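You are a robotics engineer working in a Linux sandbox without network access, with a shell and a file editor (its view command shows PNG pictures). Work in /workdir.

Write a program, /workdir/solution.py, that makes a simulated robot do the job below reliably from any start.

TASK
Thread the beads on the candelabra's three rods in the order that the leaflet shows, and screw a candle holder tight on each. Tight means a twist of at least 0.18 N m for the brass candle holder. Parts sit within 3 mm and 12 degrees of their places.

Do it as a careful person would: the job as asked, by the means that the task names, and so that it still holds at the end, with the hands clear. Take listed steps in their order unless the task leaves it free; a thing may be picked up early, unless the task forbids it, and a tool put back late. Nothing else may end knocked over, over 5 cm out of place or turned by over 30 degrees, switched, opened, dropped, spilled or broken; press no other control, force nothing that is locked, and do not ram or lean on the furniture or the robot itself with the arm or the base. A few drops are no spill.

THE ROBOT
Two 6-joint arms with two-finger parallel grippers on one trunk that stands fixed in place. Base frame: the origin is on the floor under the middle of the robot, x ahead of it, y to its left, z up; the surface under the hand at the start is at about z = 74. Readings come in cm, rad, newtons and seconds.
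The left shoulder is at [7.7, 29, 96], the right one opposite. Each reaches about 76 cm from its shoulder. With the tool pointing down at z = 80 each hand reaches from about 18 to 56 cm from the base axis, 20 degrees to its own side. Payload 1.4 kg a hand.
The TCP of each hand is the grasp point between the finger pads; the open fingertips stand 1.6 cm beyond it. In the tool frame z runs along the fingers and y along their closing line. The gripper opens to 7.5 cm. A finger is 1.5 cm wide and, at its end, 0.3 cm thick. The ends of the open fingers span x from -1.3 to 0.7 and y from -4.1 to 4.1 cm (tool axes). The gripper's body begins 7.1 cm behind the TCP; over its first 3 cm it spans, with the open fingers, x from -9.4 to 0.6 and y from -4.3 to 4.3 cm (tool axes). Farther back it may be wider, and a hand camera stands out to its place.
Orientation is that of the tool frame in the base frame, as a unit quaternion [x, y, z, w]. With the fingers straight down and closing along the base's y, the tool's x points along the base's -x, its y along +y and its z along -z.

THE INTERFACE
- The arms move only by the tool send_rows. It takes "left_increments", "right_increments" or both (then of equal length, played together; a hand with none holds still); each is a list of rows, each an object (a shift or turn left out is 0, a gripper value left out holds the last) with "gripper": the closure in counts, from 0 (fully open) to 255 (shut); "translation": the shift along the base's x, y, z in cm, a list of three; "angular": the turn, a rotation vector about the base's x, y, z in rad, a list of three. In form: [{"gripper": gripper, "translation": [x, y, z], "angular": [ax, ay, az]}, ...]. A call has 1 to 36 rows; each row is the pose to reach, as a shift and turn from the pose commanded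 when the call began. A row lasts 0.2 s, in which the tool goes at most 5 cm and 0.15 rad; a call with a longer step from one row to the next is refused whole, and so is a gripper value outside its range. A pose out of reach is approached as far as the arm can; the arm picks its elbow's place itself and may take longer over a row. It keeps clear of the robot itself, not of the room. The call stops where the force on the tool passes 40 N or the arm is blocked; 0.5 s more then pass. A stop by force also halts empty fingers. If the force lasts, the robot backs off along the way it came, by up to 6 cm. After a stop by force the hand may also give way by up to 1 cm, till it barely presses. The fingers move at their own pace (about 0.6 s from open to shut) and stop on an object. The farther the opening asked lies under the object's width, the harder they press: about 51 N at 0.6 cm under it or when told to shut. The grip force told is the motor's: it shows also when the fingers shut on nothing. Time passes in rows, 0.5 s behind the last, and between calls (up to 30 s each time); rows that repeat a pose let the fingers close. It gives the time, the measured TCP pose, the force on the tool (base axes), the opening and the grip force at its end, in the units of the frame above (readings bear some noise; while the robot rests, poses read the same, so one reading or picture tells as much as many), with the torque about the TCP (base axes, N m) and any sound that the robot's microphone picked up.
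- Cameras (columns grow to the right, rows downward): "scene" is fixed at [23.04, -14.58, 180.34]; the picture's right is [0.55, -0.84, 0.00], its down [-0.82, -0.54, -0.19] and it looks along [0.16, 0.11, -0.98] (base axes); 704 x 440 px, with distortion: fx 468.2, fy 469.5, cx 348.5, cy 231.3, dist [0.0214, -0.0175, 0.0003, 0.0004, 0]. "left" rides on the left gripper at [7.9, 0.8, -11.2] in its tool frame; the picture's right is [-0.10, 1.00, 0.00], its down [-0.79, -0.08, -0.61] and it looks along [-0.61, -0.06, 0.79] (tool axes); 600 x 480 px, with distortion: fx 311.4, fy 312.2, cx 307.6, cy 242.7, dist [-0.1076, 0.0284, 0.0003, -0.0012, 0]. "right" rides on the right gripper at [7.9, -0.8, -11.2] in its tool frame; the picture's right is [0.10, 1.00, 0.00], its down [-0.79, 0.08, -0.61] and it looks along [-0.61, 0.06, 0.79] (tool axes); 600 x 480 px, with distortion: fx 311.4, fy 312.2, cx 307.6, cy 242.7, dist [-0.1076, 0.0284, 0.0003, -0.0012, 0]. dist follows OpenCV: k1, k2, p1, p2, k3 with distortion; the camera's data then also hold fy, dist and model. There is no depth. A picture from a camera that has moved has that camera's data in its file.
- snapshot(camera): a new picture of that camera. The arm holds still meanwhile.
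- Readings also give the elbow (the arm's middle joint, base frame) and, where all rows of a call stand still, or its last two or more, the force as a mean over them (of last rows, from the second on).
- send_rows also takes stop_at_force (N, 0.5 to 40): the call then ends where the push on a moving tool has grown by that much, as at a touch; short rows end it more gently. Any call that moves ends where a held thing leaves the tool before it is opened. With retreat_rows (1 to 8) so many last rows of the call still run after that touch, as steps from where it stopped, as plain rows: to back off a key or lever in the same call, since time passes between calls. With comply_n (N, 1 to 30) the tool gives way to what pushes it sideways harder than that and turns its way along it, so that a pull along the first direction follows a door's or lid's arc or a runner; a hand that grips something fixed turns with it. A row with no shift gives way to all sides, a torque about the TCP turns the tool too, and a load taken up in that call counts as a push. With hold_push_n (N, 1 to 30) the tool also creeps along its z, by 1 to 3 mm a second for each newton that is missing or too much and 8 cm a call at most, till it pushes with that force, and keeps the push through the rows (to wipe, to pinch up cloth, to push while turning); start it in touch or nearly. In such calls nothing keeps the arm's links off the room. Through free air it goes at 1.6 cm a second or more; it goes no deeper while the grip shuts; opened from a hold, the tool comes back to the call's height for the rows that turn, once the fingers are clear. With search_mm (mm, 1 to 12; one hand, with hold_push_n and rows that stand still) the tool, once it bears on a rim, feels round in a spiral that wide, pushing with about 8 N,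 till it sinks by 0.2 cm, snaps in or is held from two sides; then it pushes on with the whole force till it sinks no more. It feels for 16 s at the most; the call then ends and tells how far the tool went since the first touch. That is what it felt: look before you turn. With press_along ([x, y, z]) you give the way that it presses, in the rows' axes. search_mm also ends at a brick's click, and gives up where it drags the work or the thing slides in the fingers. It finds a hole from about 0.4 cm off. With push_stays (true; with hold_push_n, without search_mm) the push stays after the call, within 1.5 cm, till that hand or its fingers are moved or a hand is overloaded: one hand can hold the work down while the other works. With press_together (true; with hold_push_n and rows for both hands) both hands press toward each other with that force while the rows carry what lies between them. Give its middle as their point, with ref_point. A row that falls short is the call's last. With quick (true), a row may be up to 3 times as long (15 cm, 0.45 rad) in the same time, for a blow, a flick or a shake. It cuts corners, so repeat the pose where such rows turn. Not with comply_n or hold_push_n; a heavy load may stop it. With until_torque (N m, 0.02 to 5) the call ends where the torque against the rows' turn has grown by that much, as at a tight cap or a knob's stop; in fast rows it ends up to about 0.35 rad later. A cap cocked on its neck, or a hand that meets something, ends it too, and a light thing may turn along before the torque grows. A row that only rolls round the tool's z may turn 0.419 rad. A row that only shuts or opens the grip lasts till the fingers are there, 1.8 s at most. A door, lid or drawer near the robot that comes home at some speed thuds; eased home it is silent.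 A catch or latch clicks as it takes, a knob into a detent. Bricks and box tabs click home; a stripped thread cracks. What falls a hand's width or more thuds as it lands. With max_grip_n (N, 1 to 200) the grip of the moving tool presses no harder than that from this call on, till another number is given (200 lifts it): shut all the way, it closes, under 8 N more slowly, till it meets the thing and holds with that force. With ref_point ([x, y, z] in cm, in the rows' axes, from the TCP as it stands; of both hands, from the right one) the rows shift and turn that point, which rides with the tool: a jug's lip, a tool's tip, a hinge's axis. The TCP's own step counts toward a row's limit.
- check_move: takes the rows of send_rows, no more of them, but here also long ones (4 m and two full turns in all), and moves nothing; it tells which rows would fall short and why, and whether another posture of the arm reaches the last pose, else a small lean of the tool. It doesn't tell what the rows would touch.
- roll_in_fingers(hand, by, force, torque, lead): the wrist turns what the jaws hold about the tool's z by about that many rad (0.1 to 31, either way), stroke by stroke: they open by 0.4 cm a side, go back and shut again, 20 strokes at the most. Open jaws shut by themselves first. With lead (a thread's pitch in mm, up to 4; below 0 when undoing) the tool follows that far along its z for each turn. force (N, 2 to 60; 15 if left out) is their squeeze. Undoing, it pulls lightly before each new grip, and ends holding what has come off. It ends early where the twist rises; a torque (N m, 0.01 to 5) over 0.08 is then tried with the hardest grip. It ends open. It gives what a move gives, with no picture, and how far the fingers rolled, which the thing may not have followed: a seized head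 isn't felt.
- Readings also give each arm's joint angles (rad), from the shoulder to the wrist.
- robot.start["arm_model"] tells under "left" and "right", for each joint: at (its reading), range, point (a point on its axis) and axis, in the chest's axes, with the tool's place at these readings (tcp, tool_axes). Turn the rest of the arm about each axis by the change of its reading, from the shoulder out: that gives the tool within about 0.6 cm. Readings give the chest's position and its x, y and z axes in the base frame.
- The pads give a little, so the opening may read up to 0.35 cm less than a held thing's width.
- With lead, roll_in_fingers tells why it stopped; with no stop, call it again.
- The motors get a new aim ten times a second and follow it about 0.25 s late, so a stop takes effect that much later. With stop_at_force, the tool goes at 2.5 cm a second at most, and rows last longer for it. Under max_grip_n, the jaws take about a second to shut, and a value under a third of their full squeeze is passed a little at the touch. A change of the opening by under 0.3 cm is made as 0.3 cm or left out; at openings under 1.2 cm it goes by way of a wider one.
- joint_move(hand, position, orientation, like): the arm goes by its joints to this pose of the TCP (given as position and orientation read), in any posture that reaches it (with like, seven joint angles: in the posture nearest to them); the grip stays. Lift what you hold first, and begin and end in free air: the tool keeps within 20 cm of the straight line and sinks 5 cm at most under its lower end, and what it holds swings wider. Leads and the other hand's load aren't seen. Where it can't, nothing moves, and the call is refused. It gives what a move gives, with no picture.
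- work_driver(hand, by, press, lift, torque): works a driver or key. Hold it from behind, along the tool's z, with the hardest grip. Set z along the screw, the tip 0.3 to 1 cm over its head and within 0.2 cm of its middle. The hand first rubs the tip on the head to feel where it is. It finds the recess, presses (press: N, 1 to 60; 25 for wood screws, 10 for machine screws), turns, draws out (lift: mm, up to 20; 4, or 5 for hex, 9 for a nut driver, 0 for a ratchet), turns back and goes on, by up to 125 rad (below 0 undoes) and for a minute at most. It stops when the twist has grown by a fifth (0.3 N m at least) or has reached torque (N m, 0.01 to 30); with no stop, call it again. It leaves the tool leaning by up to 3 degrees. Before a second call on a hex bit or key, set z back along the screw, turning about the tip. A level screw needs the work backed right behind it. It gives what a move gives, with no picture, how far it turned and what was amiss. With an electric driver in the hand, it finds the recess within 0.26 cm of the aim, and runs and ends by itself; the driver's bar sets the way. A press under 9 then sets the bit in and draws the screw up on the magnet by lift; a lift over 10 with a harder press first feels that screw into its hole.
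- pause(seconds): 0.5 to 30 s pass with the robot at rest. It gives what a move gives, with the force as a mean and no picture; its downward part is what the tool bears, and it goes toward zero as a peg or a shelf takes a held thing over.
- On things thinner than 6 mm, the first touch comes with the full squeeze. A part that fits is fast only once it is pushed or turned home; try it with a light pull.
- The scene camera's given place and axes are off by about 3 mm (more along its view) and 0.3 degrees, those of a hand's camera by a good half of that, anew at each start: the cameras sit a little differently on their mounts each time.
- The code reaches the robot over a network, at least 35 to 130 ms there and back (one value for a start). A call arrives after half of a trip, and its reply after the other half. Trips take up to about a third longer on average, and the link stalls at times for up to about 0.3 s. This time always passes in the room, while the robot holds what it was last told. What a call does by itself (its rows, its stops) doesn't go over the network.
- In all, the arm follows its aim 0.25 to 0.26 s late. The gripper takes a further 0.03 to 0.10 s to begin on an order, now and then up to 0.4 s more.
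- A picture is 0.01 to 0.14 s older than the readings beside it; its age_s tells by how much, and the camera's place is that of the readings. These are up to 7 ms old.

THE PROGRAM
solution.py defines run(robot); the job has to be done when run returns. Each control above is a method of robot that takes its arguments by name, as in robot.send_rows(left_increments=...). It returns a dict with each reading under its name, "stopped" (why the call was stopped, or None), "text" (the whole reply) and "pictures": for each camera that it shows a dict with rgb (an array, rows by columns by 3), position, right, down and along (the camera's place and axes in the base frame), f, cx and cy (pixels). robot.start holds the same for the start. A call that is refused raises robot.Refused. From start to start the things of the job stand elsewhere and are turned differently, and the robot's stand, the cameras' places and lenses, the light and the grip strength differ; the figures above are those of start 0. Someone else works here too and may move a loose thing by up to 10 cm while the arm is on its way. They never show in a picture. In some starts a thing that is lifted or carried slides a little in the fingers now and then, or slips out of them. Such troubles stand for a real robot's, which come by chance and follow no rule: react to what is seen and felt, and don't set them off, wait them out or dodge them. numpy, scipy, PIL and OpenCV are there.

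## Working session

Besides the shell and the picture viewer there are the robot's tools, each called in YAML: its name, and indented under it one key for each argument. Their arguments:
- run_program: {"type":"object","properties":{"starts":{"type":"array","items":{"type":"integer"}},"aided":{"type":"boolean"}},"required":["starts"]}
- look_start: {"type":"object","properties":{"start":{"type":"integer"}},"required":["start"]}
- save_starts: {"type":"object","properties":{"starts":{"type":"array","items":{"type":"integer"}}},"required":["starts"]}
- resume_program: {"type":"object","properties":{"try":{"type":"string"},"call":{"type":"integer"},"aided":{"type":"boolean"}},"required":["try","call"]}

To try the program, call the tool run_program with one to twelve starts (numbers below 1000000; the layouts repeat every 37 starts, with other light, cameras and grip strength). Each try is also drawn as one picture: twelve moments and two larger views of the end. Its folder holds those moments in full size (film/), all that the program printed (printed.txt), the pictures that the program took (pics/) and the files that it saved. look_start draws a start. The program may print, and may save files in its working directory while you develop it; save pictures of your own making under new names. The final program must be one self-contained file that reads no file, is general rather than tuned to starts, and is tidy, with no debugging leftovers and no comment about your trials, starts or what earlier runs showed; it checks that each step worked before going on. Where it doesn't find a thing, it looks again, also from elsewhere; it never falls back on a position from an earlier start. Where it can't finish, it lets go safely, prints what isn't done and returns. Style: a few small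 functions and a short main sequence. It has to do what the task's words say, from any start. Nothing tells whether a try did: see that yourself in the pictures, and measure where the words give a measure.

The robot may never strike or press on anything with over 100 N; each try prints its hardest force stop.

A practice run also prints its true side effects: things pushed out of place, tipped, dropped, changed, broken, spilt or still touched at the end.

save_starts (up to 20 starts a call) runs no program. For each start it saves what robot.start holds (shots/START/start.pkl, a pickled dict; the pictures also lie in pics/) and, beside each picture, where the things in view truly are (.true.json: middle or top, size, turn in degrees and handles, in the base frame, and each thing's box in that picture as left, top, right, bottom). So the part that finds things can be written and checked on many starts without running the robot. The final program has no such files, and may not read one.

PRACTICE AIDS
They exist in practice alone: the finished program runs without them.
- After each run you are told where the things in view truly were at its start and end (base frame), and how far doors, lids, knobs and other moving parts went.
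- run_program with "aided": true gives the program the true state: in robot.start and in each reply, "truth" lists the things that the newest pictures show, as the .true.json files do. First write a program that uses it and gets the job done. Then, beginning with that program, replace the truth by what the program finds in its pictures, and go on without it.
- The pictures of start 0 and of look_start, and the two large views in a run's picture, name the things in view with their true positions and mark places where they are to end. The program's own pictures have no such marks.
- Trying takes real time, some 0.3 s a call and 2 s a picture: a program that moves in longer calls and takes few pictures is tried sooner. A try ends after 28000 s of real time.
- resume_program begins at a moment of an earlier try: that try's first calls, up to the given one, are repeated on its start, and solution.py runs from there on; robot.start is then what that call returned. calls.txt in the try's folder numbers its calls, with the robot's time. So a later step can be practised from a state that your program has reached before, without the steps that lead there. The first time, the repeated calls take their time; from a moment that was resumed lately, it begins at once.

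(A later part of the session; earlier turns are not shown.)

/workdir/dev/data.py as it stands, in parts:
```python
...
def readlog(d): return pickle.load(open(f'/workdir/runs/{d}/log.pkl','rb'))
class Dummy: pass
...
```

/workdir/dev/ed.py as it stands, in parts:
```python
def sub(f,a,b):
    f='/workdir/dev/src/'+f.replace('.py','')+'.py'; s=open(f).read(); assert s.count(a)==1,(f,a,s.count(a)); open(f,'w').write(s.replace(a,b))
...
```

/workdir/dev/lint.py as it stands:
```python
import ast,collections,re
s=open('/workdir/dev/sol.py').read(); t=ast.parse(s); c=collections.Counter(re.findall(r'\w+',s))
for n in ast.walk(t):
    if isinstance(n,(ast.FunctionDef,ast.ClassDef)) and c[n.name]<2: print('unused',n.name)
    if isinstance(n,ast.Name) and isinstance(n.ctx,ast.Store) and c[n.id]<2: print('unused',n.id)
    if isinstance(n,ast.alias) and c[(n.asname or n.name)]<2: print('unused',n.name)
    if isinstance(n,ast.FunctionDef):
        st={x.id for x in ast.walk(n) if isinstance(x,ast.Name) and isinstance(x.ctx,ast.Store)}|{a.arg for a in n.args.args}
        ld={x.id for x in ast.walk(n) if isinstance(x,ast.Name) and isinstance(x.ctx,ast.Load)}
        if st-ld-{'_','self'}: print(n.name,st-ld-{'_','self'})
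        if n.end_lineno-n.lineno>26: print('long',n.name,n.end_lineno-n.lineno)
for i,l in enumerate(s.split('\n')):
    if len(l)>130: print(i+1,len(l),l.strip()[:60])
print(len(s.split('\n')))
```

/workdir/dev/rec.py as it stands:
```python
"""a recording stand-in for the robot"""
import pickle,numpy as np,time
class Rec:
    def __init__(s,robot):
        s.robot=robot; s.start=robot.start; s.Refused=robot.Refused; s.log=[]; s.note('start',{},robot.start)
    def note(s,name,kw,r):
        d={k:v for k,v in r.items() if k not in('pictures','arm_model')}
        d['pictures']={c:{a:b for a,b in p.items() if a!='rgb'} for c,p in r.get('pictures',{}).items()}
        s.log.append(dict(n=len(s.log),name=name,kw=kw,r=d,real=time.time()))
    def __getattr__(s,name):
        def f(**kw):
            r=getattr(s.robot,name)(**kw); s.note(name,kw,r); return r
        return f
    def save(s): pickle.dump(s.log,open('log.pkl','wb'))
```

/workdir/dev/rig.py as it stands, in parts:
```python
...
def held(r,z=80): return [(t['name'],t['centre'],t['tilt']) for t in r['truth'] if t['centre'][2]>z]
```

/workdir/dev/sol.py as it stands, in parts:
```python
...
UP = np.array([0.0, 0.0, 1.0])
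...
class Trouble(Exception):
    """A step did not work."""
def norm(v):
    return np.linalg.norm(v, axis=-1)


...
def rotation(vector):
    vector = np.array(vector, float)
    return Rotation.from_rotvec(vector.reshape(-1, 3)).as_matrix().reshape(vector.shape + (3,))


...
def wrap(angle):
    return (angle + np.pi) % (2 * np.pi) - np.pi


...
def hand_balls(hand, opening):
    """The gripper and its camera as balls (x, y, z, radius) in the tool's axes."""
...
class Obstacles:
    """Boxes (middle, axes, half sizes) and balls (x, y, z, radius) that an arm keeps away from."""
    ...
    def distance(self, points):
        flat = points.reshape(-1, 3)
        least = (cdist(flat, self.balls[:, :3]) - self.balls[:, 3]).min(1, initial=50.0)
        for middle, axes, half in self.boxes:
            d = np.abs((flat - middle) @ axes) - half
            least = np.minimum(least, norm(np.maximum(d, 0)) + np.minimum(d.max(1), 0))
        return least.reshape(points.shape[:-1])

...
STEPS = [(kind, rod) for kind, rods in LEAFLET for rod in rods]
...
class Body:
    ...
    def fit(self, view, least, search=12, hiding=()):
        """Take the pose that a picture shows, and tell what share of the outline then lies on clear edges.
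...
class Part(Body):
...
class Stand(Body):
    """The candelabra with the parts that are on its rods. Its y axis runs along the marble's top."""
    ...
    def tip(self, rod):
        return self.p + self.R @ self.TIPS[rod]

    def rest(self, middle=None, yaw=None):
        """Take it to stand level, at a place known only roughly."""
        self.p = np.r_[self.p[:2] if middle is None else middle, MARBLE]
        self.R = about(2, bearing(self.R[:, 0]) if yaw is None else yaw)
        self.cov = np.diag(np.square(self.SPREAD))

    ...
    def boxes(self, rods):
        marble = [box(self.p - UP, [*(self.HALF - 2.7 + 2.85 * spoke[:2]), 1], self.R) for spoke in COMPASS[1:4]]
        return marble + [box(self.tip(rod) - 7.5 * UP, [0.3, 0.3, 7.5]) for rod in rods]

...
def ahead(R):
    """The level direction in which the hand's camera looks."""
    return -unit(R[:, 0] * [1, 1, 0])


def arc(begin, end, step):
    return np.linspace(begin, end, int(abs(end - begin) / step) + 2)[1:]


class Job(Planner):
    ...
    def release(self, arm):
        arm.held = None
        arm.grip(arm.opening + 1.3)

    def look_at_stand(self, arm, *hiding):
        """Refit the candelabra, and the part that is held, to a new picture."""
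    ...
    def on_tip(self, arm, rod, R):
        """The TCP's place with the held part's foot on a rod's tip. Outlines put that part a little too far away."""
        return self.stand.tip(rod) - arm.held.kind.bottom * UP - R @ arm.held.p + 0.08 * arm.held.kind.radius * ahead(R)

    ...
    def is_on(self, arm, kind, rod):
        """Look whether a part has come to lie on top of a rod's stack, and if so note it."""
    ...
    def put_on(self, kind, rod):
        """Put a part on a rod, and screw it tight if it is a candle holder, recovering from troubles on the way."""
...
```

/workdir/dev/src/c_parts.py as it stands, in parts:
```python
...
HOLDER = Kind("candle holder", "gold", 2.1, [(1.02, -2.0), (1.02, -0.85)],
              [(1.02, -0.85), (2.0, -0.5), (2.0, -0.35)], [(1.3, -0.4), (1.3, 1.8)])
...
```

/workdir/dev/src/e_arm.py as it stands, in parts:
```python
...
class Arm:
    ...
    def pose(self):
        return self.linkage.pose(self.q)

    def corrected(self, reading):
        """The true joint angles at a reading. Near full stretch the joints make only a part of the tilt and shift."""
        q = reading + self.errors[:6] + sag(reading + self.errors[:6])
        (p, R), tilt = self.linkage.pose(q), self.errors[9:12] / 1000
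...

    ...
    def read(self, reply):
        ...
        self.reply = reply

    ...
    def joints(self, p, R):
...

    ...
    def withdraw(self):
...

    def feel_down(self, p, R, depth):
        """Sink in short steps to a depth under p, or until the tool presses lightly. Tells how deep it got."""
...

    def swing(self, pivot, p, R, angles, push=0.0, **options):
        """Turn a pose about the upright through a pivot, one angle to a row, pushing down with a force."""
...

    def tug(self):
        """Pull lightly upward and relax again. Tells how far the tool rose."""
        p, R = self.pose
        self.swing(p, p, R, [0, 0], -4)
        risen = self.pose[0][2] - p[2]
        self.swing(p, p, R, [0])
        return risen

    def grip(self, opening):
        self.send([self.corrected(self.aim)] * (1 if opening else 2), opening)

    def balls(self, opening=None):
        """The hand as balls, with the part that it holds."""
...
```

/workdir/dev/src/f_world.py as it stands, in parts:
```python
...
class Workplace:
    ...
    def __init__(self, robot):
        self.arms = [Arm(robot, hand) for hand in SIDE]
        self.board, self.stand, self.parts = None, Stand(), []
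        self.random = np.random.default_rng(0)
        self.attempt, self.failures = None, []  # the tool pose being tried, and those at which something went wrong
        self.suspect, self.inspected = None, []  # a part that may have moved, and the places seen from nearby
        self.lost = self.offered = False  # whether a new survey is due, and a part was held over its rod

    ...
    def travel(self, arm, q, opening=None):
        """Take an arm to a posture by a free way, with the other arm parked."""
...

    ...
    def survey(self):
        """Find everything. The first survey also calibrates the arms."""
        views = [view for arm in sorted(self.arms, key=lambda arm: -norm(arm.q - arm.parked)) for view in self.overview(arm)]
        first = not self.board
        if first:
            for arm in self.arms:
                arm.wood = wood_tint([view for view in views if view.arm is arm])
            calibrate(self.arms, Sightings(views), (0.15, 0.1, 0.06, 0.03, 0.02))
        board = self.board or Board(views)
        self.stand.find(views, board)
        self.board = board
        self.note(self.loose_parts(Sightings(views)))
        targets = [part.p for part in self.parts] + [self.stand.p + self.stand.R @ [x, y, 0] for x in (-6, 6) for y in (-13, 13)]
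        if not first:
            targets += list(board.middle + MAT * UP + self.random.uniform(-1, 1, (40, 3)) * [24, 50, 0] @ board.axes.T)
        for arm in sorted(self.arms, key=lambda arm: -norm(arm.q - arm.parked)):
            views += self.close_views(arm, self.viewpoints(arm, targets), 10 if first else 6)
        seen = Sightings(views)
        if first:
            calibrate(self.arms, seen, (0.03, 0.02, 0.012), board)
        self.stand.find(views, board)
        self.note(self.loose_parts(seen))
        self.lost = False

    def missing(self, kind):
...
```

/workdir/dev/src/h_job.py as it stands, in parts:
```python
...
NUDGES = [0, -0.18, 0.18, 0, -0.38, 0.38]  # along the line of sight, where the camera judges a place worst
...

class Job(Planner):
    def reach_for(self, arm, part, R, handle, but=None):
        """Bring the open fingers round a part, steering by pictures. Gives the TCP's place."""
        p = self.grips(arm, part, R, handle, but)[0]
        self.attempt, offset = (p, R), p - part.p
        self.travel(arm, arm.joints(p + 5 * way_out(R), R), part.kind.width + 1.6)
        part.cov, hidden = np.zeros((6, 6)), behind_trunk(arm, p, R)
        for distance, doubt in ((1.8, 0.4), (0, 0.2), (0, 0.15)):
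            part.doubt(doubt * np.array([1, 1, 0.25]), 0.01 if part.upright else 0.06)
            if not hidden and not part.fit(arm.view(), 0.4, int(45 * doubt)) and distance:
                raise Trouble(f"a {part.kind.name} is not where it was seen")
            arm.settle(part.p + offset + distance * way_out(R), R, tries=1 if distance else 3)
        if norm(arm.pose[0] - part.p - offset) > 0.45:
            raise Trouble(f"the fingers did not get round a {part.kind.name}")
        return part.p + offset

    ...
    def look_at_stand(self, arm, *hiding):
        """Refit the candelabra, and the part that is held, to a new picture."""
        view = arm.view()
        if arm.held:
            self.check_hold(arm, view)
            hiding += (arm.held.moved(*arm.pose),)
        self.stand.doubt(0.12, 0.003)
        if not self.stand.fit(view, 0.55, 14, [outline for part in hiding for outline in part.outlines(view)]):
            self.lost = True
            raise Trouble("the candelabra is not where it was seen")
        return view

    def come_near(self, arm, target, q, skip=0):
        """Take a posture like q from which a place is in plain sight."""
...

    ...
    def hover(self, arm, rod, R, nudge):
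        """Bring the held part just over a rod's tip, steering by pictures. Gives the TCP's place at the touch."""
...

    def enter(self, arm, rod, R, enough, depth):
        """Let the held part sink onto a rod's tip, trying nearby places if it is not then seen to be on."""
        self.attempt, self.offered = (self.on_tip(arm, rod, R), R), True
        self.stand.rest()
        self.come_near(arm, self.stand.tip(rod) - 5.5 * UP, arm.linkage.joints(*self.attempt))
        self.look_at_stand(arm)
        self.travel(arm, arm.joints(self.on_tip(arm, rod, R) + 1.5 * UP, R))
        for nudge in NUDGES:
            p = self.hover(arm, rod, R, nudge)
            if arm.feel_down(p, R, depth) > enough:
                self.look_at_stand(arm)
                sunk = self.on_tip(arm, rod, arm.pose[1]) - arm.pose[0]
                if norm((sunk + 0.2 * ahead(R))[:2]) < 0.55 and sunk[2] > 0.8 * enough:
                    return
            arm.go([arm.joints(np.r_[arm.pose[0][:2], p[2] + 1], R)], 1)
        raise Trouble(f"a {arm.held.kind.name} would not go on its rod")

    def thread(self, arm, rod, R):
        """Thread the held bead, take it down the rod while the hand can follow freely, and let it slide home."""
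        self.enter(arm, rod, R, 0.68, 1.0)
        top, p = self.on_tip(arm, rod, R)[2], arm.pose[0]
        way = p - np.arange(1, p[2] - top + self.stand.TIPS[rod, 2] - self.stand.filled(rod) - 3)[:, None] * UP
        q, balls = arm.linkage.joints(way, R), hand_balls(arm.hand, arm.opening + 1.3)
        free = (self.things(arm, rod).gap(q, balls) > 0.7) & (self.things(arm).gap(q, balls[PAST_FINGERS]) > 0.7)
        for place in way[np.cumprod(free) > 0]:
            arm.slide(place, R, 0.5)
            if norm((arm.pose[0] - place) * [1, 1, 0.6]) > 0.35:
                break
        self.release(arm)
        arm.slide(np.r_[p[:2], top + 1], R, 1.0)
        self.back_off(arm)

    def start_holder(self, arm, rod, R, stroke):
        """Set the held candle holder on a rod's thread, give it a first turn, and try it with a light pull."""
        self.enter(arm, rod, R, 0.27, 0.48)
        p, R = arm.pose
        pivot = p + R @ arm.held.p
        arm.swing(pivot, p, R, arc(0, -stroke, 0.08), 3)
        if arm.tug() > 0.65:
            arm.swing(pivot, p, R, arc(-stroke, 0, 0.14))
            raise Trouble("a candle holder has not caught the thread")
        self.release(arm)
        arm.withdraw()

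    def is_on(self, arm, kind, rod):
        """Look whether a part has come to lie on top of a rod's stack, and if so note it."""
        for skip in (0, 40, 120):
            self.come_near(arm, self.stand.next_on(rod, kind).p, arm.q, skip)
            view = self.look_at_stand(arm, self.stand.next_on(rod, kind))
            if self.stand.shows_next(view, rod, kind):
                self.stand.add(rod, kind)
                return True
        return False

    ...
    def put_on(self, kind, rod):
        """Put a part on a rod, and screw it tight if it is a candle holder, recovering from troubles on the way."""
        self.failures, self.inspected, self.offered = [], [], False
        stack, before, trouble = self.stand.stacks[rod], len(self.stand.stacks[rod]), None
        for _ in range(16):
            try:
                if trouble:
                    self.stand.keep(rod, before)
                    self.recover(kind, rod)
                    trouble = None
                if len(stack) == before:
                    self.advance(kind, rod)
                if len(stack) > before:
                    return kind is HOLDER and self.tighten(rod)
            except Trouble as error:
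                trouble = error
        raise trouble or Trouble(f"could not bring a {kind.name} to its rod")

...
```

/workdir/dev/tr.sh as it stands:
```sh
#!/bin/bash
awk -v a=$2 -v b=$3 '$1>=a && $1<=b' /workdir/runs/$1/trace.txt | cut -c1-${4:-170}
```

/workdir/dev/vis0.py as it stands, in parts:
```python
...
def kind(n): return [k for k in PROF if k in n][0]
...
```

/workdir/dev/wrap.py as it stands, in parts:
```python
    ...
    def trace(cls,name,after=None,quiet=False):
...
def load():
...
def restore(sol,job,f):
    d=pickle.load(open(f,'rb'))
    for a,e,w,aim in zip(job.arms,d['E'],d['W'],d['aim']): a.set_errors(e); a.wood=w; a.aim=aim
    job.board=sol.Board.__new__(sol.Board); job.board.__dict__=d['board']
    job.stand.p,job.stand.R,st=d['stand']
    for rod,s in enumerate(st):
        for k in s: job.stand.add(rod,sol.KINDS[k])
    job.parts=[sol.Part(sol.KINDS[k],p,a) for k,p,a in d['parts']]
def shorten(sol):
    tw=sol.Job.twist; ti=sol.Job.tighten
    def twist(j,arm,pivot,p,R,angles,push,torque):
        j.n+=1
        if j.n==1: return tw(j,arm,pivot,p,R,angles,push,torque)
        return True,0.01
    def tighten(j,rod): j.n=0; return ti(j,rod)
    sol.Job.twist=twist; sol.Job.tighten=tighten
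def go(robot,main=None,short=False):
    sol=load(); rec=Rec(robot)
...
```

```bash
cd /workdir/dev; python3 t14.py 028 | grep -E "^0" | head -24 | cut -c1-75; cat >> wrap.py <<'EOF'
def restore_at(sol,job,run,n):
    """state after call n of a run, with the part that is held"""
    import glob
    d='/workdir/runs/'+run; f=max(f for f in glob.glob(d+'/state_*') if int(f[-8:-4])<=n+1); restore(sol,job,f)
    L=pickle.load(open(d+'/log.pkl','rb')); F=[x for x in pickle.load(open(d+'/fits.pkl','rb')) if x['n']<=n]
    for a in job.arms:
        p,R=a.linkage.pose(a.aim)
        for e in L[int(f[-8:-4]):n+1]:
            rows=e['kw'].get(a.hand+'_increments')
            if rows: p,R=p+rows[-1]['translation'],sol.rotation(rows[-1]['angular'])@R
        a.aim=a.linkage.joints(p,R)
    h=[x for x in F if x['hand']][-1]; s=[x for x in F if x['name']=='stand'][-1]
    arm=next(a for a in job.arms if a.hand==h['arm']); kind=next(k for k in sol.KINDS if k.name[:4]==h['name'])
    arm.held=sol.Part(kind,h['p'],h['R'][:,2]); job.stand.p,job.stand.R=s['p'],s['R']
    return arm
def which(robot,cases):
    for c in cases:
        L=pickle.load(open('/workdir/runs/%s/log.pkl'%c[0],'rb')); r=L[c[1]]['r']
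        if all(np.allclose(r[k],robot.start[k],atol=.25) for k in('left_position','right_position')) and abs(r['time_s']-robot.start['time_s'])<15: return c
EOF
cat > ../solution.py <<'EOF'
import sys; sys.path.insert(0,'/workdir/dev')
import wrap, numpy as np
CASES=[('028_start30',794,2),('028_start30',941,1),('028_start125',1017,1),('028_start129',946,0),('025_start31',913,2)]
def main(sol,rec):
    run,n,rod=wrap.which(rec,CASES); job=sol.Job(rec); arm=wrap.restore_at(sol,job,run,n)
    stroke=[float(l.split()[-1]) for l in open('/workdir/runs/%s/trace.txt'%run) if 'start_holder' in l and int(l.split()[0])<n][-1]
    def show(t):
        try: job.look_at_stand(arm)
        except sol.Trouble: pass
        R=arm.pose[1]; s=job.on_tip(arm,rod,R)-arm.pose[0]; print(t,np.array([-s@sol.ahead(R),-s@R[:,1],s[2]]),'z %.2f'%arm.pose[0][2],'tilt',(R@arm.held.axis)[:2]/sol.DEG)
    show('before'); p,R=arm.pose
    arm.swing(p+R@arm.held.p,p,R,[0,0],7); show('pushed')
    arm.swing(p+R@arm.held.p,p,R,sol.arc(0,-stroke,.08),7); show('turned')
    print('tug %.2f'%arm.tug()); show('relaxed')
    job.release(arm); arm.withdraw(); print(job.is_on(arm,sol.HOLDER,rod))
def run(robot): wrap.go(robot,main,True)
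EOF
```

```text
0.22 0.35 028_start129 946 h0/l54 [-0.    0.02] tilt 0.6 [0.2, -0.4, 5.2]
0.24 0.34 028_start30 894 h14/l40 [0.06 0.03] tilt 0.4 [0.2, -0.5, 6.4]
0.27 0.4 028_start30 794 h75/l45 [ 0.12 -0.01] tilt 3.1 [-6.8, -2.9, 0.8]
0.3 0.38 028_start55 1095 h37/l52 [0.06 0.03] tilt 0.2 [0.6, -0.7, 4.6]
0.32 0.3 028_start58 1209 h-29/l38 [0.31 0.05] tilt 2.7 [2.8, -2.2, 6.1]
0.33 0.4 028_start114 1072 h7/l53 [ 0.12 -0.15] tilt 1.2 [2.4, -3.6, 5.8]
0.33 0.45 028_start92 1051 h7/l53 [ 0.14 -0.02] tilt 1.1 [0.6, -2.3, 5.4]
0.34 0.44 028_start92 1238 h37/l52 [0.11 0.02] tilt 0.4 [-1.8, -0.7, 2.9]
0.37 0.49 028_start129 1074 h67/l53 [ 0.16 -0.06] tilt 0.5 [-0.5, -1.4, 1.2
0.37 0.49 028_start30 992 h-29/l46 [ 0.26 -0.07] tilt 0.5 [-4.1, 2.7, 0.9]
0.37 0.44 028_start55 898 h7/l53 [ 0.16 -0.03] tilt 0.8 [0.3, -0.1, 2.0]
0.39 0.31 028_start125 1193 h7/l53 [0.57 0.13] tilt 1.9 [-0.3, 0.4, 3.9]
0.4 0.46 028_start125 938 h22/l34 [ 0.26 -0.04] tilt 0.5 [-0.5, -0.6, 5.3]
0.4 0.49 028_start30 839 h52/l34 [0.26 0.05] tilt 1.7 [1.5, 0.9, 2.9]
0.41 0.43 028_start31 831 h14/l43 [0.32 0.02] tilt 1.4 [0.1, -0.8, 6.0]
0.41 0.39 028_start31 1008 h75/l43 [ 0.36 -0.03] tilt 2.8 [-4.3, -2.1, 2.7]
0.41 0.42 028_start58 848 h22/l29 [0.26 0.04] tilt 2.4 [-8.8, 5.2, 3.5]
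0.42 0.5 028_start114 802 h14/l38 [ 0.33 -0.05] tilt 0.8 [-3.6, 1.6, 3.1]
0.42 0.48 028_start125 1255 h-14/l40 [ 0.1  -0.04] tilt 2.7 [2.2, -0.2, 2.5
0.42 0.49 028_start54 864 h0/l46 [0.32 0.01] tilt 0.8 [0.0, 0.2, 2.3]
0.43 0.51 028_start125 887 h37/l28 [ 0.22 -0.07] tilt 2.2 [-0.8, -0.7, 5.0]
0.43 0.51 028_start54 774 h7/l23 [0.14 0.01] tilt 2.6 [-1.0, 0.0, 2.2]
0.43 0.45 028_start58 1083 h14/l34 [ 0.27 -0.11] tilt 0.6 [-2.1, 0.0, 1.6]
0.44 0.49 028_start30 941 h-7/l45 [0.32 0.12] tilt 0.2 [-8.0, 4.7, -1.1]
```

resume_program:
  try: "runs/028_start30"
  call: 794
  aided: true

```text
start 30: the program crashed; ended at 814 s after 0 calls; force stops 0; side effects: candle cup1 is still touched; picture: runs/029_start30/film.png
truly, at the start (base frame, cm): candelabra base middle [50.6, 5.5, 83.5], turned -84.0 degrees; gold spacer bead middle [57.5, 11.2, 75.6], turned 101.0 degrees; large teal bead middle [35.3, -22.7, 76.6], turned -43.0 degrees; pink faceted bead middle [44.7, -11.9, 76.0], turned 14.0 degrees; large cream pearl middle [36.6, 37.2, 76.1], turned -84.0 degrees; purple barrel bead middle [62.7, -19.7, 76.4], turned 31.0 degrees; gold spacer bead middle [34.1, 21.4, 75.6], turned -131.0 degrees; purple barrel bead middle [61.9, -11.7, 76.4], turned -119.0 degrees; large cream pearl middle [48.5, 37.7, 76.1], turned 1.0 degrees; large teal bead middle [37.0, -14.1, 76.6], turned -121.0 degrees; large cream pearl middle [53.3, 29.4, 76.1], turned -84.0 degrees; pink faceted bead middle [42.3, -27.5, 76.0], turned -115.0 degrees; gold spacer bead middle [57.9, -15.4, 75.6], turned 153.0 degrees; gold spacer bead middle [51.6, -14.6, 75.6], turned -30.0 degrees; large teal bead middle [46.6, 23.7, 76.6], turned 155.0 degrees; pink faceted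 bead middle [32.5, 29.9, 76.0], turned -83.0 degrees
truly, at the end (base frame, cm): candelabra base middle [50.6, 5.5, 83.5], turned -84.0 degrees; gold spacer bead middle [49.9, 13.2, 77.8], turned 79.0 degrees; large teal bead middle [50.7, 5.4, 84.5], turned 22.0 degrees; pink faceted bead middle [49.8, 13.3, 82.3], turned 43.0 degrees; large cream pearl middle [50.7, 5.4, 87.1], turned -94.0 degrees; purple barrel bead middle [49.8, 13.2, 86.6], turned 46.0 degrees; gold spacer bead middle [50.7, 5.5, 77.8], turned -93.0 degrees; purple barrel bead middle [51.4, -2.2, 86.6], turned -92.0 degrees; large cream pearl middle [50.6, 5.5, 82.0], turned -38.0 degrees; large teal bead middle [51.5, -2.3, 79.9], turned -142.0 degrees; large cream pearl middle [49.9, 13.2, 84.2], turned -100.0 degrees; pink faceted bead middle [51.4, -2.3, 82.3], turned -93.0 degrees; gold spacer bead middle [50.7, 5.5, 90.5], turned 178.0 degrees; gold spacer bead middle [51.3, -2.3, 77.8], turned -22.0 degrees; large teal bead middle [49.9, 13.2, 79.9], turned 141.0 degrees; pink faceted bead middle [50.6, 5.5, 89.0], turned -180.0 degrees
e 5, in main
    run,n,rod=wrap.which(rec,CASES); job=sol.Job(rec); arm=wrap.restore_at(sol,job,run,n)
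              ~~~~~~~~~~^^^^^^^^^^^
  File "/workdir/dev/wrap.py", line 119, in which
    if all(np.allclose(r[k],robot.start[k],atol=.25) for k in('left_position','right_position')) and abs(r['time_s']-robot.start['time_s'])<15: return c
       ~~~^^^^^^^^^^^^^^^^^^^^^^^^^^^^^^^^^^^^^^^^^^^^^^^^^^^^^^^^^^^^^^^^^^^^^^^^^^^^^^^^^^^^^^
  File "/workdir/dev/wrap.py", line 119, in <genexpr>
    if all(np.allclose(r[k],robot.start[k],atol=.25) for k in('left_position','right_position')) and abs(r['time_s']-robot.start['time_s'])<15: return c
                       ~^^^
KeyError: 'left_position'

Traceback (most recent call last):
  File "solution.py", line 16, in run
    def run(robot): wrap.go(robot,main,True)
                    ~~~~~~~^^^^^^^^^^^^^^^^^
  File "/workdir/dev/wrap.py", line 100, in go
    finally: print('stacks',[len(x) for x in S['job'].stand.stacks],'real %.0f'%(time.time()-S['t0']),'cpu %.0f'%time.process_time()); rec.save(); pickle.dump(S['fits'],open('fits.pkl','wb'))
                                             ^^^^^^^^^^^^^^
AttributeError: 'NoneType' object has no attribute 'stand'
```

```bash
cd /workdir/dev; sed -i "s/^CASES=.*/CASES=[('028_start30',793,2),('028_start30',940,1),('028_start125',1016,1),('028_start129',945,0),('025_start31',912,2)]/" ../solution.py; sed -i "s/if x\['n'\]<=n\]/if x['n']<=n+1]/" wrap.py; python3 - <<'EOF'
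from data import *
for r,n in [('028_start30',793),('028_start30',940),('028_start125',1016),('028_start129',945),('025_start31',912)]:
    L=readlog(r); print(L[n]['name'],L[n+1]['name'],len(list(L[n+2]['kw'].values())[0]))
EOF
```

```text
send_rows snapshot 20
send_rows snapshot 17
send_rows snapshot 20
send_rows snapshot 14
send_rows snapshot 20
```

resume_program:
  try: "runs/028_start30"
  call: 793
  aided: true

```text
start 30: the program ran to its end; ended at 831 s after 16 calls; force stops 0; side effects: none; picture: runs/030_start30/film.png
truly, at the start (base frame, cm): candelabra base middle [50.6, 5.5, 83.5], turned -84.0 degrees; gold spacer bead middle [57.5, 11.2, 75.6], turned 101.0 degrees; large teal bead middle [35.3, -22.7, 76.6], turned -43.0 degrees; pink faceted bead middle [44.7, -11.9, 76.0], turned 14.0 degrees; large cream pearl middle [36.6, 37.2, 76.1], turned -84.0 degrees; purple barrel bead middle [62.7, -19.7, 76.4], turned 31.0 degrees; gold spacer bead middle [34.1, 21.4, 75.6], turned -131.0 degrees; purple barrel bead middle [61.9, -11.7, 76.4], turned -119.0 degrees; large cream pearl middle [48.5, 37.7, 76.1], turned 1.0 degrees; large teal bead middle [37.0, -14.1, 76.6], turned -121.0 degrees; large cream pearl middle [53.3, 29.4, 76.1], turned -84.0 degrees; pink faceted bead middle [42.3, -27.5, 76.0], turned -115.0 degrees; gold spacer bead middle [57.9, -15.4, 75.6], turned 153.0 degrees; gold spacer bead middle [51.6, -14.6, 75.6], turned -30.0 degrees; large teal bead middle [46.6, 23.7, 76.6], turned 155.0 degrees; pink faceted bead middle [32.5, 29.9, 76.0], turned -83.0 degrees
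truly, at the end (base frame, cm): candelabra base middle [50.6, 5.5, 83.5], turned -84.0 degrees; gold spacer bead middle [49.9, 13.2, 77.8], turned 79.0 degrees; large teal bead middle [50.7, 5.4, 84.6], turned 22.0 degrees; pink faceted bead middle [49.8, 13.3, 82.3], turned 43.0 degrees; large cream pearl middle [50.7, 5.4, 87.1], turned -94.0 degrees; purple barrel bead middle [49.8, 13.2, 86.6], turned 46.0 degrees; gold spacer bead middle [50.7, 5.5, 77.8], turned -93.0 degrees; purple barrel bead middle [51.4, -2.2, 86.6], turned -92.0 degrees; large cream pearl middle [50.6, 5.5, 82.0], turned -38.0 degrees; large teal bead middle [51.5, -2.3, 79.9], turned -142.0 degrees; large cream pearl middle [49.9, 13.2, 84.2], turned -100.0 degrees; pink faceted bead middle [51.4, -2.3, 82.3], turned -93.0 degrees; gold spacer bead middle [50.7, 5.5, 90.5], turned 178.0 degrees; gold spacer bead middle [51.4, -2.3, 77.8], turned -22.0 degrees; large teal bead middle [49.9, 13.2, 79.9], turned 141.0 degrees; pink faceted bead middle [50.6, 5.5, 89.0], turned -180.0 degrees
before [-0.32 -0.05  0.26] z 91.98 tilt [-0.42 -2.98]
pushed [-0.28 -0.05  0.18] z 91.91 tilt [-0.44 -2.8 ]
turned [-0.59 -0.42  0.02] z 91.89 tilt [-2.33  0.53]
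tug 1.11
relaxed [-0.72 -0.3   0.01] z 92.03 tilt [-2.18  0.45]
11 thud
False
stacks [6, 7, 5] real 98 cpu 4
```

```bash
cd /workdir/dev; python3 - <<'EOF'
from data import *
import wrap
L=readlog('028_start58'); e=L[984]; print({k:v for k,v in e['r'].items() if 'left' in k and k!='text'}); 
r=Dummy(); r.start=L[984]['r']; job=Job(r); wrap.restore_at(sol,job,'028_start58',984); a=job.arms[0]; print(a.aim,a.reading,a.corrected(a.aim),a.errors)
import pickle; st=pickle.load(open('/workdir/shots/0/start.pkl','rb')); print([j['range'] for j in st['arm_model']['left']['joints']] if 'joints' in st['arm_model']['left'] else st['arm_model']['left'])
EOF
./tr.sh 028_start129 60 790 150 | grep -E "stock|TROUBLE|inspect"; ./tr.sh 028_start92 780 1030 120 | grep -vE " fit |done|recover|advance"
```

```text
{'left_position': [38.4, 4.75, 94.54], 'left_orientation': [0.373, 0.927, 0.038, -0.001], 'left_ft_force': [8.4, -9.3, 3.2], 'left_wrist_torque': [-0.03, 0.05, 0.06], 'left_gripper_width': 7.49, 'left_grasp_force': 0.0, 'left_joint angles': [0.698, 0.815, 0.0, 0.827, 1.525, 1.642, -0.066], 'left_elbow': [22.22, 16.41, 114.11], 'left hand out of reach, approached as far as the arm can': 'row 5 (row 5: joint 4 at its end (1 is at the shoulder); short by 1.0 cm and 0.017 rad)', "left joints allow a turn about the tool's z of": [1.92, -2.094]}
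[ 0.7   1.    0.92  1.48  0.08 -0.41] [-0.7   0.81  0.59  1.53  0.07 -0.07] [ 0.72  0.92  1.07  1.29  0.15 -0.36] [-0.01 -0.    0.   -0.12  0.06  0.09  0.26  0.13 -0.06 -0.   -0.01 -0.01 -0.11  0.33  0.01]
{'at': [0.51592, 0.22323, 0.0, 1.59034, 1.31266, 1.57289, 0.5147], 'range': [[-2.58309, 3.01942], [-1.53589, 2.05949], [0.0, 0.0], [0.03491, 3.05433], [-1.53589, 1.53589], [0.03491, 3.10669], [-2.05949, 2.05949]], 'point': [[6.0, 30.0, -4.09], [7.74, 29.01, 0.0], [7.74, 29.01, 0.0], [12.82, 26.13, 25.75], [34.76, 13.69, 25.68], [38.3, 11.68, 18.34], [34.91, 13.61, 14.75]], 'axis': [[0.0, 0.0, -1.0], [0.4933, 0.8699, 0.0], [0.0, 0.0, 0.0], [0.4933, 0.8699, 0.0], [0.4933, 0.8699, 0.0], [0.8698, -0.4933, 0.0153], [-0.0144, 0.0058, 0.9999]], 'slides': [False, False, False, False, False, False, False], 'tcp': [30.7, 13.54, 1.59], 'tool_axes': [[-0.9999, 0.0011, -0.0144], [0.0012, 1.0, -0.0057], [0.0144, -0.0058, -0.9999]]}
  68  stock [3, 3, 3, 3, 4, 3] stand [61.  -6.  77.1] -11.2
 118  stock [3, 4, 3, 3, 4, 3] stand [61.  -6.  77.1] -11.2 pear@[65.39 11.14 76.3 ]/30
 424    inspect pink@[ 67.94 -34.48  74.9 ]/0
 433    stock [1, 4, 2, 2, 1, 3] stand [61.23 -6.08 77.04] -11.0 pear@[65.39 11.14 76.3 ]/30
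 559    inspect pear@[54.09 31.92 75.07]/0
 568    stock [1, 2, 2, 1, 1, 3] stand [61.12 -6.22 77.15] -10.6 pear@[65.39 11.14 76.3 ]/30
 587     inspect pear@[45.3  -4.99 76.24]/0
 596     stock [1, 2, 2, 1, 1, 3] stand [61.12 -6.22 77.15] -10.6 pear@[65.39 11.14 76.3 ]/30
 729    inspect pear@[65.39 11.14 76.3 ]/30
 738    stock [0, 0, 0, 1, 1, 3] stand [61.06 -6.2  77.08] -10.4
 738    !! TROUBLE found no pearl that can be taken
 788    stock [1, 1, 0, 1, 1, 3] stand [61.  -6.  77.1] -9.6 teal@[ 75.17 -11.99  75.6 ]/90
 788     feel_down 1.07 of 1.00, off [-0.01 -0.09] F [-10.6, 7.6, -2.7]
 794    is_on True
 794    pick l gold@[69.92  3.38 75.65]/0 h-37/l52 0
 805     !! TROUBLE the fingers did not get round a gold spacer
 806    inspect gold@[69.56  3.24 75.58]/0
 810    stock [0, 0, 0, 0, 1, 3] stand [61.46 -6.14 76.99] -10.0
 810    pick l gold@[69.79  3.5  75.65]/0 h-37/l52 0
 821     !! TROUBLE the fingers did not get round a gold spacer
 822    inspect gold@[69.57  3.3  75.39]/0
 830    stock [0, 0, 0, 0, 1, 3] stand [61.46 -6.14 76.99] -10.0
 830    pick l gold@[69.6   3.57 75.65]/0 h-45/l52 0
 841     !! TROUBLE the fingers did not get round a gold spacer
 842    inspect gold@[69.34  3.53 75.28]/0
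 846    stock [0, 0, 0, 0, 1, 3] stand [61.46 -6.14 76.99] -10.0
 846    pick r gold@[ 60.58 -19.72  75.65]/0 h75/l47 0
 849     !! TROUBLE a gold spacer is not where it was seen
 849    inspect gold@[ 60.58 -19.72  75.65]/0
 857    stock [0, 0, 0, 1, 0, 3] stand [61.46 -6.14 76.99] -10.0 pink@[67.95  9.86 76.25]/29
 857    survey
 907    stock [0, 0, 0, 0, 1, 3] stand [61.  -6.  77.1] -8.5
 907    pick l gold@[69.7   3.3  75.65]/0 h-45/l52 0
 919     !! TROUBLE the fingers did not get round a gold spacer
 920    inspect gold@[69.3   3.59 75.39]/1
 924    stock [0, 0, 0, 0, 1, 3] stand [61.  -6.  77.1] -8.5
 924    pick l gold@[69.61  3.5  75.65]/0 h-45/l52 0
 935     !! TROUBLE the fingers did not get round a gold spacer
 936    inspect gold@[69.41  3.36 75.29]/0
 938    stock [0, 0, 0, 0, 0, 3] stand [61.  -6.  77.1] -8.5
 938    survey
 988    stock [0, 0, 0, 0, 1, 3] stand [61.  -6.  77.1] -8.5
 988    pick l gold@[69.88  3.34 75.65]/0 h-37/l52 0
1000     grip 1.77
1002    thread l 1 h-29/l53
1020     feel_down 1.21 of 1.00, off [ 0.11 -0.09] F [5.3, -3.8, 0.5]
1025    is_on True
1025    pick l cand@[54.5   3.97 77.1 ]/0 h-29/l52 1.00
```

```bash
cd /workdir/dev; cat > t29.py <<'EOF'
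from data import *
import wrap
np.set_printoptions(precision=2)
run,a0,b0=sys.argv[1],int(sys.argv[2]),int(sys.argv[3]); L=readlog(run)
for n in range(a0,b0):
    if L[n]['name']!='send_rows': print('   ',[ (t['centre']) for t in L[n]['r']['truth'] if 'gold' in t['name'] and t['centre'][2]<77]); continue
    r=Dummy(); r.start=L[n]['r']; job=Job(r); wrap.restore_at(sol,job,run,n); a=job.arms[0]; a.held=None
    b=hand_balls('left',3.5); c,rad=a.linkage.balls(a.q,b); job.stand.rest(); d=Obstacles(a.linkage,job.stand.boxes([0,1,2]),job.stand.balls([0,1,2])).distance(c[0])-rad
    print(n,'pose',a.pose[0],'lead',a.linkage.pose(a.corrected(a.aim))[0]-a.pose[0],'elbow %.2f aim %.2f'%(a.reading[2],a.aim[2]),L[n]['r']['left_ft_force'],'gap %.2f'%d.min(),d.argmin())
EOF
python3 t29.py 028_start92 794 805; ./tr.sh 028_start92 795 805 110 | grep "fit gold"; python3 t29.py 028_start92 989 1000; ./tr.sh 028_start92 989 1000 110 | grep "fit gold"
```

```text
794 pose [67.35  5.19 81.66] lead [ 0.13  0.07 -0.61] elbow 0.64 aim 0.61 [9.8, -4.5, -0.6] gap 0.80 15
    [[69.8, 3.4, 75.6]]
796 pose [68.62  4.6  77.86] lead [ 0.02  0.02 -0.45] elbow 0.42 aim 0.40 [-9.2, 2.2, 0.4] gap 0.08 2
    [[69.8, 3.4, 75.6]]
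798 pose [69.35  4.15 76.95] lead [-0.32 -0.15 -1.  ] elbow 0.29 aim 0.28 [-4.3, 2.1, 2.3] gap -0.01 3
799 pose [69.48  3.96 76.78] lead [-0.77 -0.14 -1.36] elbow 0.27 aim 0.28 [-4.9, 2.0, 1.8] gap -0.10 4
800 pose [69.47  3.96 76.89] lead [-1.22 -0.12 -1.83] elbow 0.31 aim 0.31 [-12.0, 4.7, 2.9] gap -0.01 4
    [[69.8, 3.4, 75.6]]
802 pose [69.35  3.96 76.88] lead [-1.72 -0.29 -2.19] elbow 0.30 aim 0.32 [-11.6, 5.7, 4.0] gap -0.00 4
803 pose [69.29  3.94 76.94] lead [-2.16 -0.44 -2.6 ] elbow 0.32 aim 0.34 [-2.7, 2.5, 1.4] gap -0.02 3
804 pose [69.18  3.92 76.87] lead [-2.49 -0.56 -2.94] elbow 0.31 aim 0.33 [-10.1, 6.3, 5.0] gap -0.12 3
 796     fit gold 0.94  [69.93  3.5  75.51] moved [ 0.01  0.12 -0.14] turn 0.2
 798     fit gold 0.98  [69.73  3.44 75.49] moved [-0.2  -0.06 -0.02] turn 0.2
 802     fit gold 0.82  [69.56  3.24 75.58] moved [-0.16 -0.19  0.09] turn 0.2
    [[69.8, 3.4, 75.6]]
990 pose [68.23  4.61 78.3 ] lead [ 0.06 -0.15 -0.27] elbow 0.50 aim 0.48 [-15.2, 6.6, 2.0] gap 0.07 74
    [[69.8, 3.4, 75.6]]
992 pose [69.07  3.77 76.85] lead [-0.1  -0.05 -0.69] elbow 0.32 aim 0.28 [-11.4, 4.4, 2.7] gap -0.23 3
993 pose [69.26  3.75 76.83] lead [-0.42  0.06 -1.08] elbow 0.32 aim 0.28 [6.5, -1.4, -0.8] gap -0.05 4
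994 pose [69.24  3.77 76.8 ] lead [-0.73  0.16 -1.44] elbow 0.32 aim 0.27 [3.2, -1.8, 0.8] gap -0.07 4
    [[69.8, 3.4, 75.6]]
996 pose [69.18  3.86 76.74] lead [-0.96  0.12 -1.77] elbow 0.29 aim 0.26 [-1.3, 0.4, 1.4] gap -0.13 3
997 pose [69.16  3.79 76.79] lead [-1.17  0.16 -2.15] elbow 0.30 aim 0.27 [5.0, -1.8, 0.8] gap -0.13 3
998 pose [69.15  3.77 76.75] lead [-1.36  0.22 -2.5 ] elbow 0.31 aim 0.27 [3.9, -0.9, 1.1] gap -0.15 3
999 pose [69.03  3.82 76.44] lead [-1.25  0.17 -2.19] elbow 0.26 aim 0.27 [1.5, 0.7, 0.9] gap -0.38 4
 990     fit gold 0.90  [69.64  3.38 75.5 ] moved [-0.24  0.04 -0.15] turn 0.1
 992     fit gold 0.80  [69.64  3.33 75.52] moved [ 0.   -0.05  0.02] turn 0.1
 996     fit gold 0.79 [0.79 0.79] [69.65  3.29 75.47] moved [ 0.02 -0.04 -0.04] turn 0.1
```

```bash
cd /workdir/dev; python3 - <<'EOF'
from ed import *
s=open('src/h_job.py').read()
a=s.index('    def enter(self'); b=s.index('    def thread(self')
s=s[:a]+'''    def sinks(self, arm, rod, p, R):
        """Let the held part sink onto a rod's tip, and tell whether it is then felt and seen to be on."""
        enough, depth = (0.27, 0.48) if arm.held.kind is HOLDER else (0.68, 1.0)
        if arm.feel_down(p, R, depth) < enough:
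            return False
        self.look_at_stand(arm)
        sunk = self.on_tip(arm, rod, arm.pose[1]) + 0.2 * ahead(R) - arm.pose[0]
        return norm(sunk[:2]) < 0.55 and sunk[2] > 0.8 * enough

    def enter(self, arm, rod, R, stroke=0.0):
        """Get the held part onto a rod, and with a stroke onto its thread, trying nearby places if need be."""
        self.attempt, self.offered = (self.on_tip(arm, rod, R), R), True
        self.stand.rest()
        self.come_near(arm, self.stand.tip(rod) - 5.5 * UP, arm.linkage.joints(*self.attempt))
        self.look_at_stand(arm)
        self.travel(arm, arm.joints(self.on_tip(arm, rod, R) + 1.5 * UP, R))
        for nudge in NUDGES:
            p = self.hover(arm, rod, R, nudge)
            if self.sinks(arm, rod, p, R) and (not stroke or catches_thread(arm, stroke)):
                return
            arm.go([arm.joints(np.r_[arm.pose[0][:2], p[2] + 1], R)], 1)
        raise Trouble(f"a {arm.held.kind.name} would not go on its rod")

'''+s[b:]
a=s.index('    def start_holder(self'); b=s.index('    def is_on(self')
s=s[:a]+'''    def start_holder(self, arm, rod, R, stroke):
        self.enter(arm, rod, R, stroke)
        self.release(arm)
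        arm.withdraw()

'''+s[b:]
s=s.replace('self.enter(arm, rod, R, 0.68, 1.0)','self.enter(arm, rod, R)')
s=s.replace('''class Job(Planner):''','''def catches_thread(arm, stroke):
    """Give the held candle holder a first turn and a light pull. If it comes off, turn back above the rod."""
    p, R = arm.pose
    pivot = p + R @ arm.held.p
    arm.swing(pivot, p, R, arc(0, -stroke, 0.08), 3)
    turned, height = arm.q, arm.pose[0][2]
    arm.swing(pivot, *arm.pose, [0, 0], -4)
    if arm.pose[0][2] < height + 0.53:
        arm.go([turned])
        return True
    arm.swing(pivot, p + 2.5 * UP, R, [-stroke] * 3 + [*arc(-stroke, 0, 0.14)])
    return False


class Job(Planner):''')
s=s.replace('if norm(arm.pose[0] - part.p - offset) > 0.45:','if norm(arm.pose[0] - part.p - offset) > min(0.45 + 0.06 * len(self.failures), 0.7):')
s=s.replace('self.stand.fit(view, 0.55, 14,','self.stand.fit(view, 0.5, 14,')
s=s.replace('for _ in range(16):','for _ in range(24):')
open('src/h_job.py','w').write(s)
s=open('src/e_arm.py').read()
a=s.index('    def tug(self'); b=s.index('    def grip(self')
open('src/e_arm.py','w').write(s[:a]+s[b:])
sub('f_world','''        first = not self.board
        if first:
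''','''        if not self.calibrated:
''')
sub('f_world','''        if not first:
''','''        if self.calibrated:
''')
sub('f_world','10 if first else 6','6 if self.calibrated else 10')
sub('f_world','''        if first:
''','''        if not self.calibrated:
''')
sub('f_world','''        self.lost = False
''','''        self.lost, self.calibrated = False, True
''')
sub('f_world','''        self.board, self.stand, self.parts = None, Stand(), []
''','''        self.board, self.stand, self.parts, self.calibrated = None, Stand(), [], False
''')
s=open('wrap.py').read()
s=s.replace("    sol.Job.twist=twist; sol.Job.tighten=tighten\n","    sol.Job.twist=twist; sol.Job.tighten=tighten; sol.Stand.screwed_down=lambda s,r:None\n")
open('wrap.py','w').write(s)
EOF
python3 build.py; python3 lint.py; sed -n '/def survey/,/def missing/p' src/f_world.py; sed -n '/^def calibrate/,$p' src/c_parts.py; ./tr.sh 028_start30 700 780 100 | grep -E "done|advance"; ls ../runs/028_start30 | grep state | tail -12 | tr '\n' ' '
```

```text
long route 30
long calibrate 32
unused run
1583
    def survey(self):
        """Find everything. The first survey also calibrates the arms."""
        views = [view for arm in sorted(self.arms, key=lambda arm: -norm(arm.q - arm.parked)) for view in self.overview(arm)]
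        if not self.calibrated:
            for arm in self.arms:
                arm.wood = wood_tint([view for view in views if view.arm is arm])
            calibrate(self.arms, Sightings(views), (0.15, 0.1, 0.06, 0.03, 0.02))
        board = self.board or Board(views)
        self.stand.find(views, board)
        self.board = board
        self.note(self.loose_parts(Sightings(views)))
        targets = [part.p for part in self.parts] + [self.stand.p + self.stand.R @ [x, y, 0] for x in (-6, 6) for y in (-13, 13)]
        if self.calibrated:
            targets += list(board.middle + MAT * UP + self.random.uniform(-1, 1, (40, 3)) * [24, 50, 0] @ board.axes.T)
        for arm in sorted(self.arms, key=lambda arm: -norm(arm.q - arm.parked)):
            views += self.close_views(arm, self.viewpoints(arm, targets), 6 if self.calibrated else 10)
        seen = Sightings(views)
        if not self.calibrated:
            calibrate(self.arms, seen, (0.03, 0.02, 0.012), board)
        self.stand.find(views, board)
        self.note(self.loose_parts(seen))
        self.lost, self.calibrated = False, True

    def missing(self, kind):
def calibrate(arms, seen, slacks, board=None):
    """Fit the arms' errors so that the rays to each bead meet, at the height at which it lies."""
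    usual, spread = np.tile(USUAL_ERRORS, 2)
    errors = np.concatenate([arm.errors for arm in arms])
    readings = np.array([view.reading for view in seen.views])[seen.view]
    owner = np.array([arms.index(view.arm) for view in seen.views])[seen.view]
    tips = [fingertips([view for view in seen.views if view.arm is arm]) for arm in arms]

    def misses(x, rows, group, heights, leeway, noise):
        eyes, rays = np.zeros((2, len(rows), 3))
        for i, arm in enumerate(arms):
            arm.set_errors(x.reshape(2, -1)[i])
            own = owner[rows] == i
            eyes[own], axes = arm.camera(arm.corrected(readings[rows[own]]))
            rays[own] = apply(axes, seen.line[rows[own]])
        points = meeting_points(eyes, rays, group)
        r = np.r_[(unit(points[group] - eyes) - rays).ravel() / noise, (points[:, 2] - heights) / leeway,
                  np.ravel([arm.tip_lines() - seen_at for arm, seen_at in zip(arms, tips)]) / 0.001]
        return np.r_[np.sign(r) * np.sqrt(2 * np.log1p(r ** 2 / 2)), (x - usual) / spread]

    for slack in slacks:
        found = [(group, place) for group, place in seen.groups(slack, 3)
                 if seen.kind_of(group) not in (PEARL, HOLDER) and abs(place[2] - 76) < 2 + 20 * slack]
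        if len(found) < 6:
            raise Trouble("saw too few beads to calibrate the arms")
        groups, points = zip(*found)
        heights = np.array([seen.kind_of(g).top for g in groups]) + (board.level(np.array(points)) if board else MAT - 0.2)
        terms = (np.concatenate(groups), np.repeat(np.arange(len(groups)), [len(g) for g in groups]),
                 heights, 0.1 if board else 0.6, max(slack / 5, 0.0025))
        errors = least_squares(misses, errors, x_scale=spread, max_nfev=12, args=terms).x
        misses(errors, *terms)
        for view in seen.views:
            view.place()
 725   done t=744 real=1448 stand [50.55  5.61 77.1 ] 5.8
 742  done t=767 real=1534 stand [50.55  5.61 77.1 ] 5.8
 742   advance cand 2
state_0628.pkl state_0658.pkl state_0691.pkl state_0725.pkl state_0742.pkl state_0817.pkl state_0847.pkl state_0862.pkl state_0915.pkl state_0964.pkl state_1000.pkl state_1018.pkl 
```

```bash
cd /workdir/dev; sed -i "s/^    job.board=sol.Board.__new__/    job.calibrated=True; job.board=sol.Board.__new__/" wrap.py; cat > ../solution.py <<'EOF'
import sys; sys.path.insert(0,'/workdir/dev')
import wrap, numpy as np
def main(sol,rec):
    job=sol.Job(rec); arm=wrap.restore_at(sol,job,'028_start30',793)
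    print(sol.catches_thread(arm,1.57),arm.pose[0]-job.on_tip(arm,2,arm.pose[1]))
    for step in sol.STEPS[-2:]: job.put_on(*step)
def run(robot): wrap.go(robot,main,True)
EOF
```

```text
(no output)
```

resume_program:
  try: "runs/028_start30"
  call: 793
  aided: true

```text
start 30: the program ran to its end; ended at 993 s after 147 calls; force stops 0; side effects: none; picture: runs/031_start30/film.png
truly, at the start (base frame, cm): candelabra base middle [50.6, 5.5, 83.5], turned -84.0 degrees; gold spacer bead middle [57.5, 11.2, 75.6], turned 101.0 degrees; large teal bead middle [35.3, -22.7, 76.6], turned -43.0 degrees; pink faceted bead middle [44.7, -11.9, 76.0], turned 14.0 degrees; large cream pearl middle [36.6, 37.2, 76.1], turned -84.0 degrees; purple barrel bead middle [62.7, -19.7, 76.4], turned 31.0 degrees; gold spacer bead middle [34.1, 21.4, 75.6], turned -131.0 degrees; purple barrel bead middle [61.9, -11.7, 76.4], turned -119.0 degrees; large cream pearl middle [48.5, 37.7, 76.1], turned 1.0 degrees; large teal bead middle [37.0, -14.1, 76.6], turned -121.0 degrees; large cream pearl middle [53.3, 29.4, 76.1], turned -84.0 degrees; pink faceted bead middle [42.3, -27.5, 76.0], turned -115.0 degrees; gold spacer bead middle [57.9, -15.4, 75.6], turned 153.0 degrees; gold spacer bead middle [51.6, -14.6, 75.6], turned -30.0 degrees; large teal bead middle [46.6, 23.7, 76.6], turned 155.0 degrees; pink faceted bead middle [32.5, 29.9, 76.0], turned -83.0 degrees
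truly, at the end (base frame, cm): candelabra base middle [50.6, 5.4, 83.5], turned -85.0 degrees; gold spacer bead middle [49.9, 13.1, 77.8], turned 78.0 degrees; large teal bead middle [50.6, 5.4, 84.5], turned 21.0 degrees; pink faceted bead middle [49.9, 13.2, 82.3], turned 42.0 degrees; large cream pearl middle [50.6, 5.4, 87.1], turned -94.0 degrees; purple barrel bead middle [49.9, 13.2, 86.6], turned 46.0 degrees; gold spacer bead middle [50.6, 5.4, 77.8], turned -94.0 degrees; purple barrel bead middle [51.2, -2.4, 86.6], turned -92.0 degrees; large cream pearl middle [50.6, 5.4, 82.0], turned -38.0 degrees; large teal bead middle [51.3, -2.4, 79.9], turned -142.0 degrees; large cream pearl middle [49.9, 13.1, 84.2], turned -101.0 degrees; pink faceted bead middle [51.2, -2.4, 82.3], turned -93.0 degrees; gold spacer bead middle [50.6, 5.4, 90.5], turned 178.0 degrees; gold spacer bead middle [51.2, -2.4, 77.8], turned -22.0 degrees; large teal bead middle [49.9, 13.1, 79.9], turned 140.0 degrees; pink faceted bead middle [50.6, 5.4, 89.0], turned 179.0 degrees
False [-0.26 -0.22  1.79]
87 a candle holder is not where it was seen
stacks [6, 8, 6] real 774 cpu 10
```

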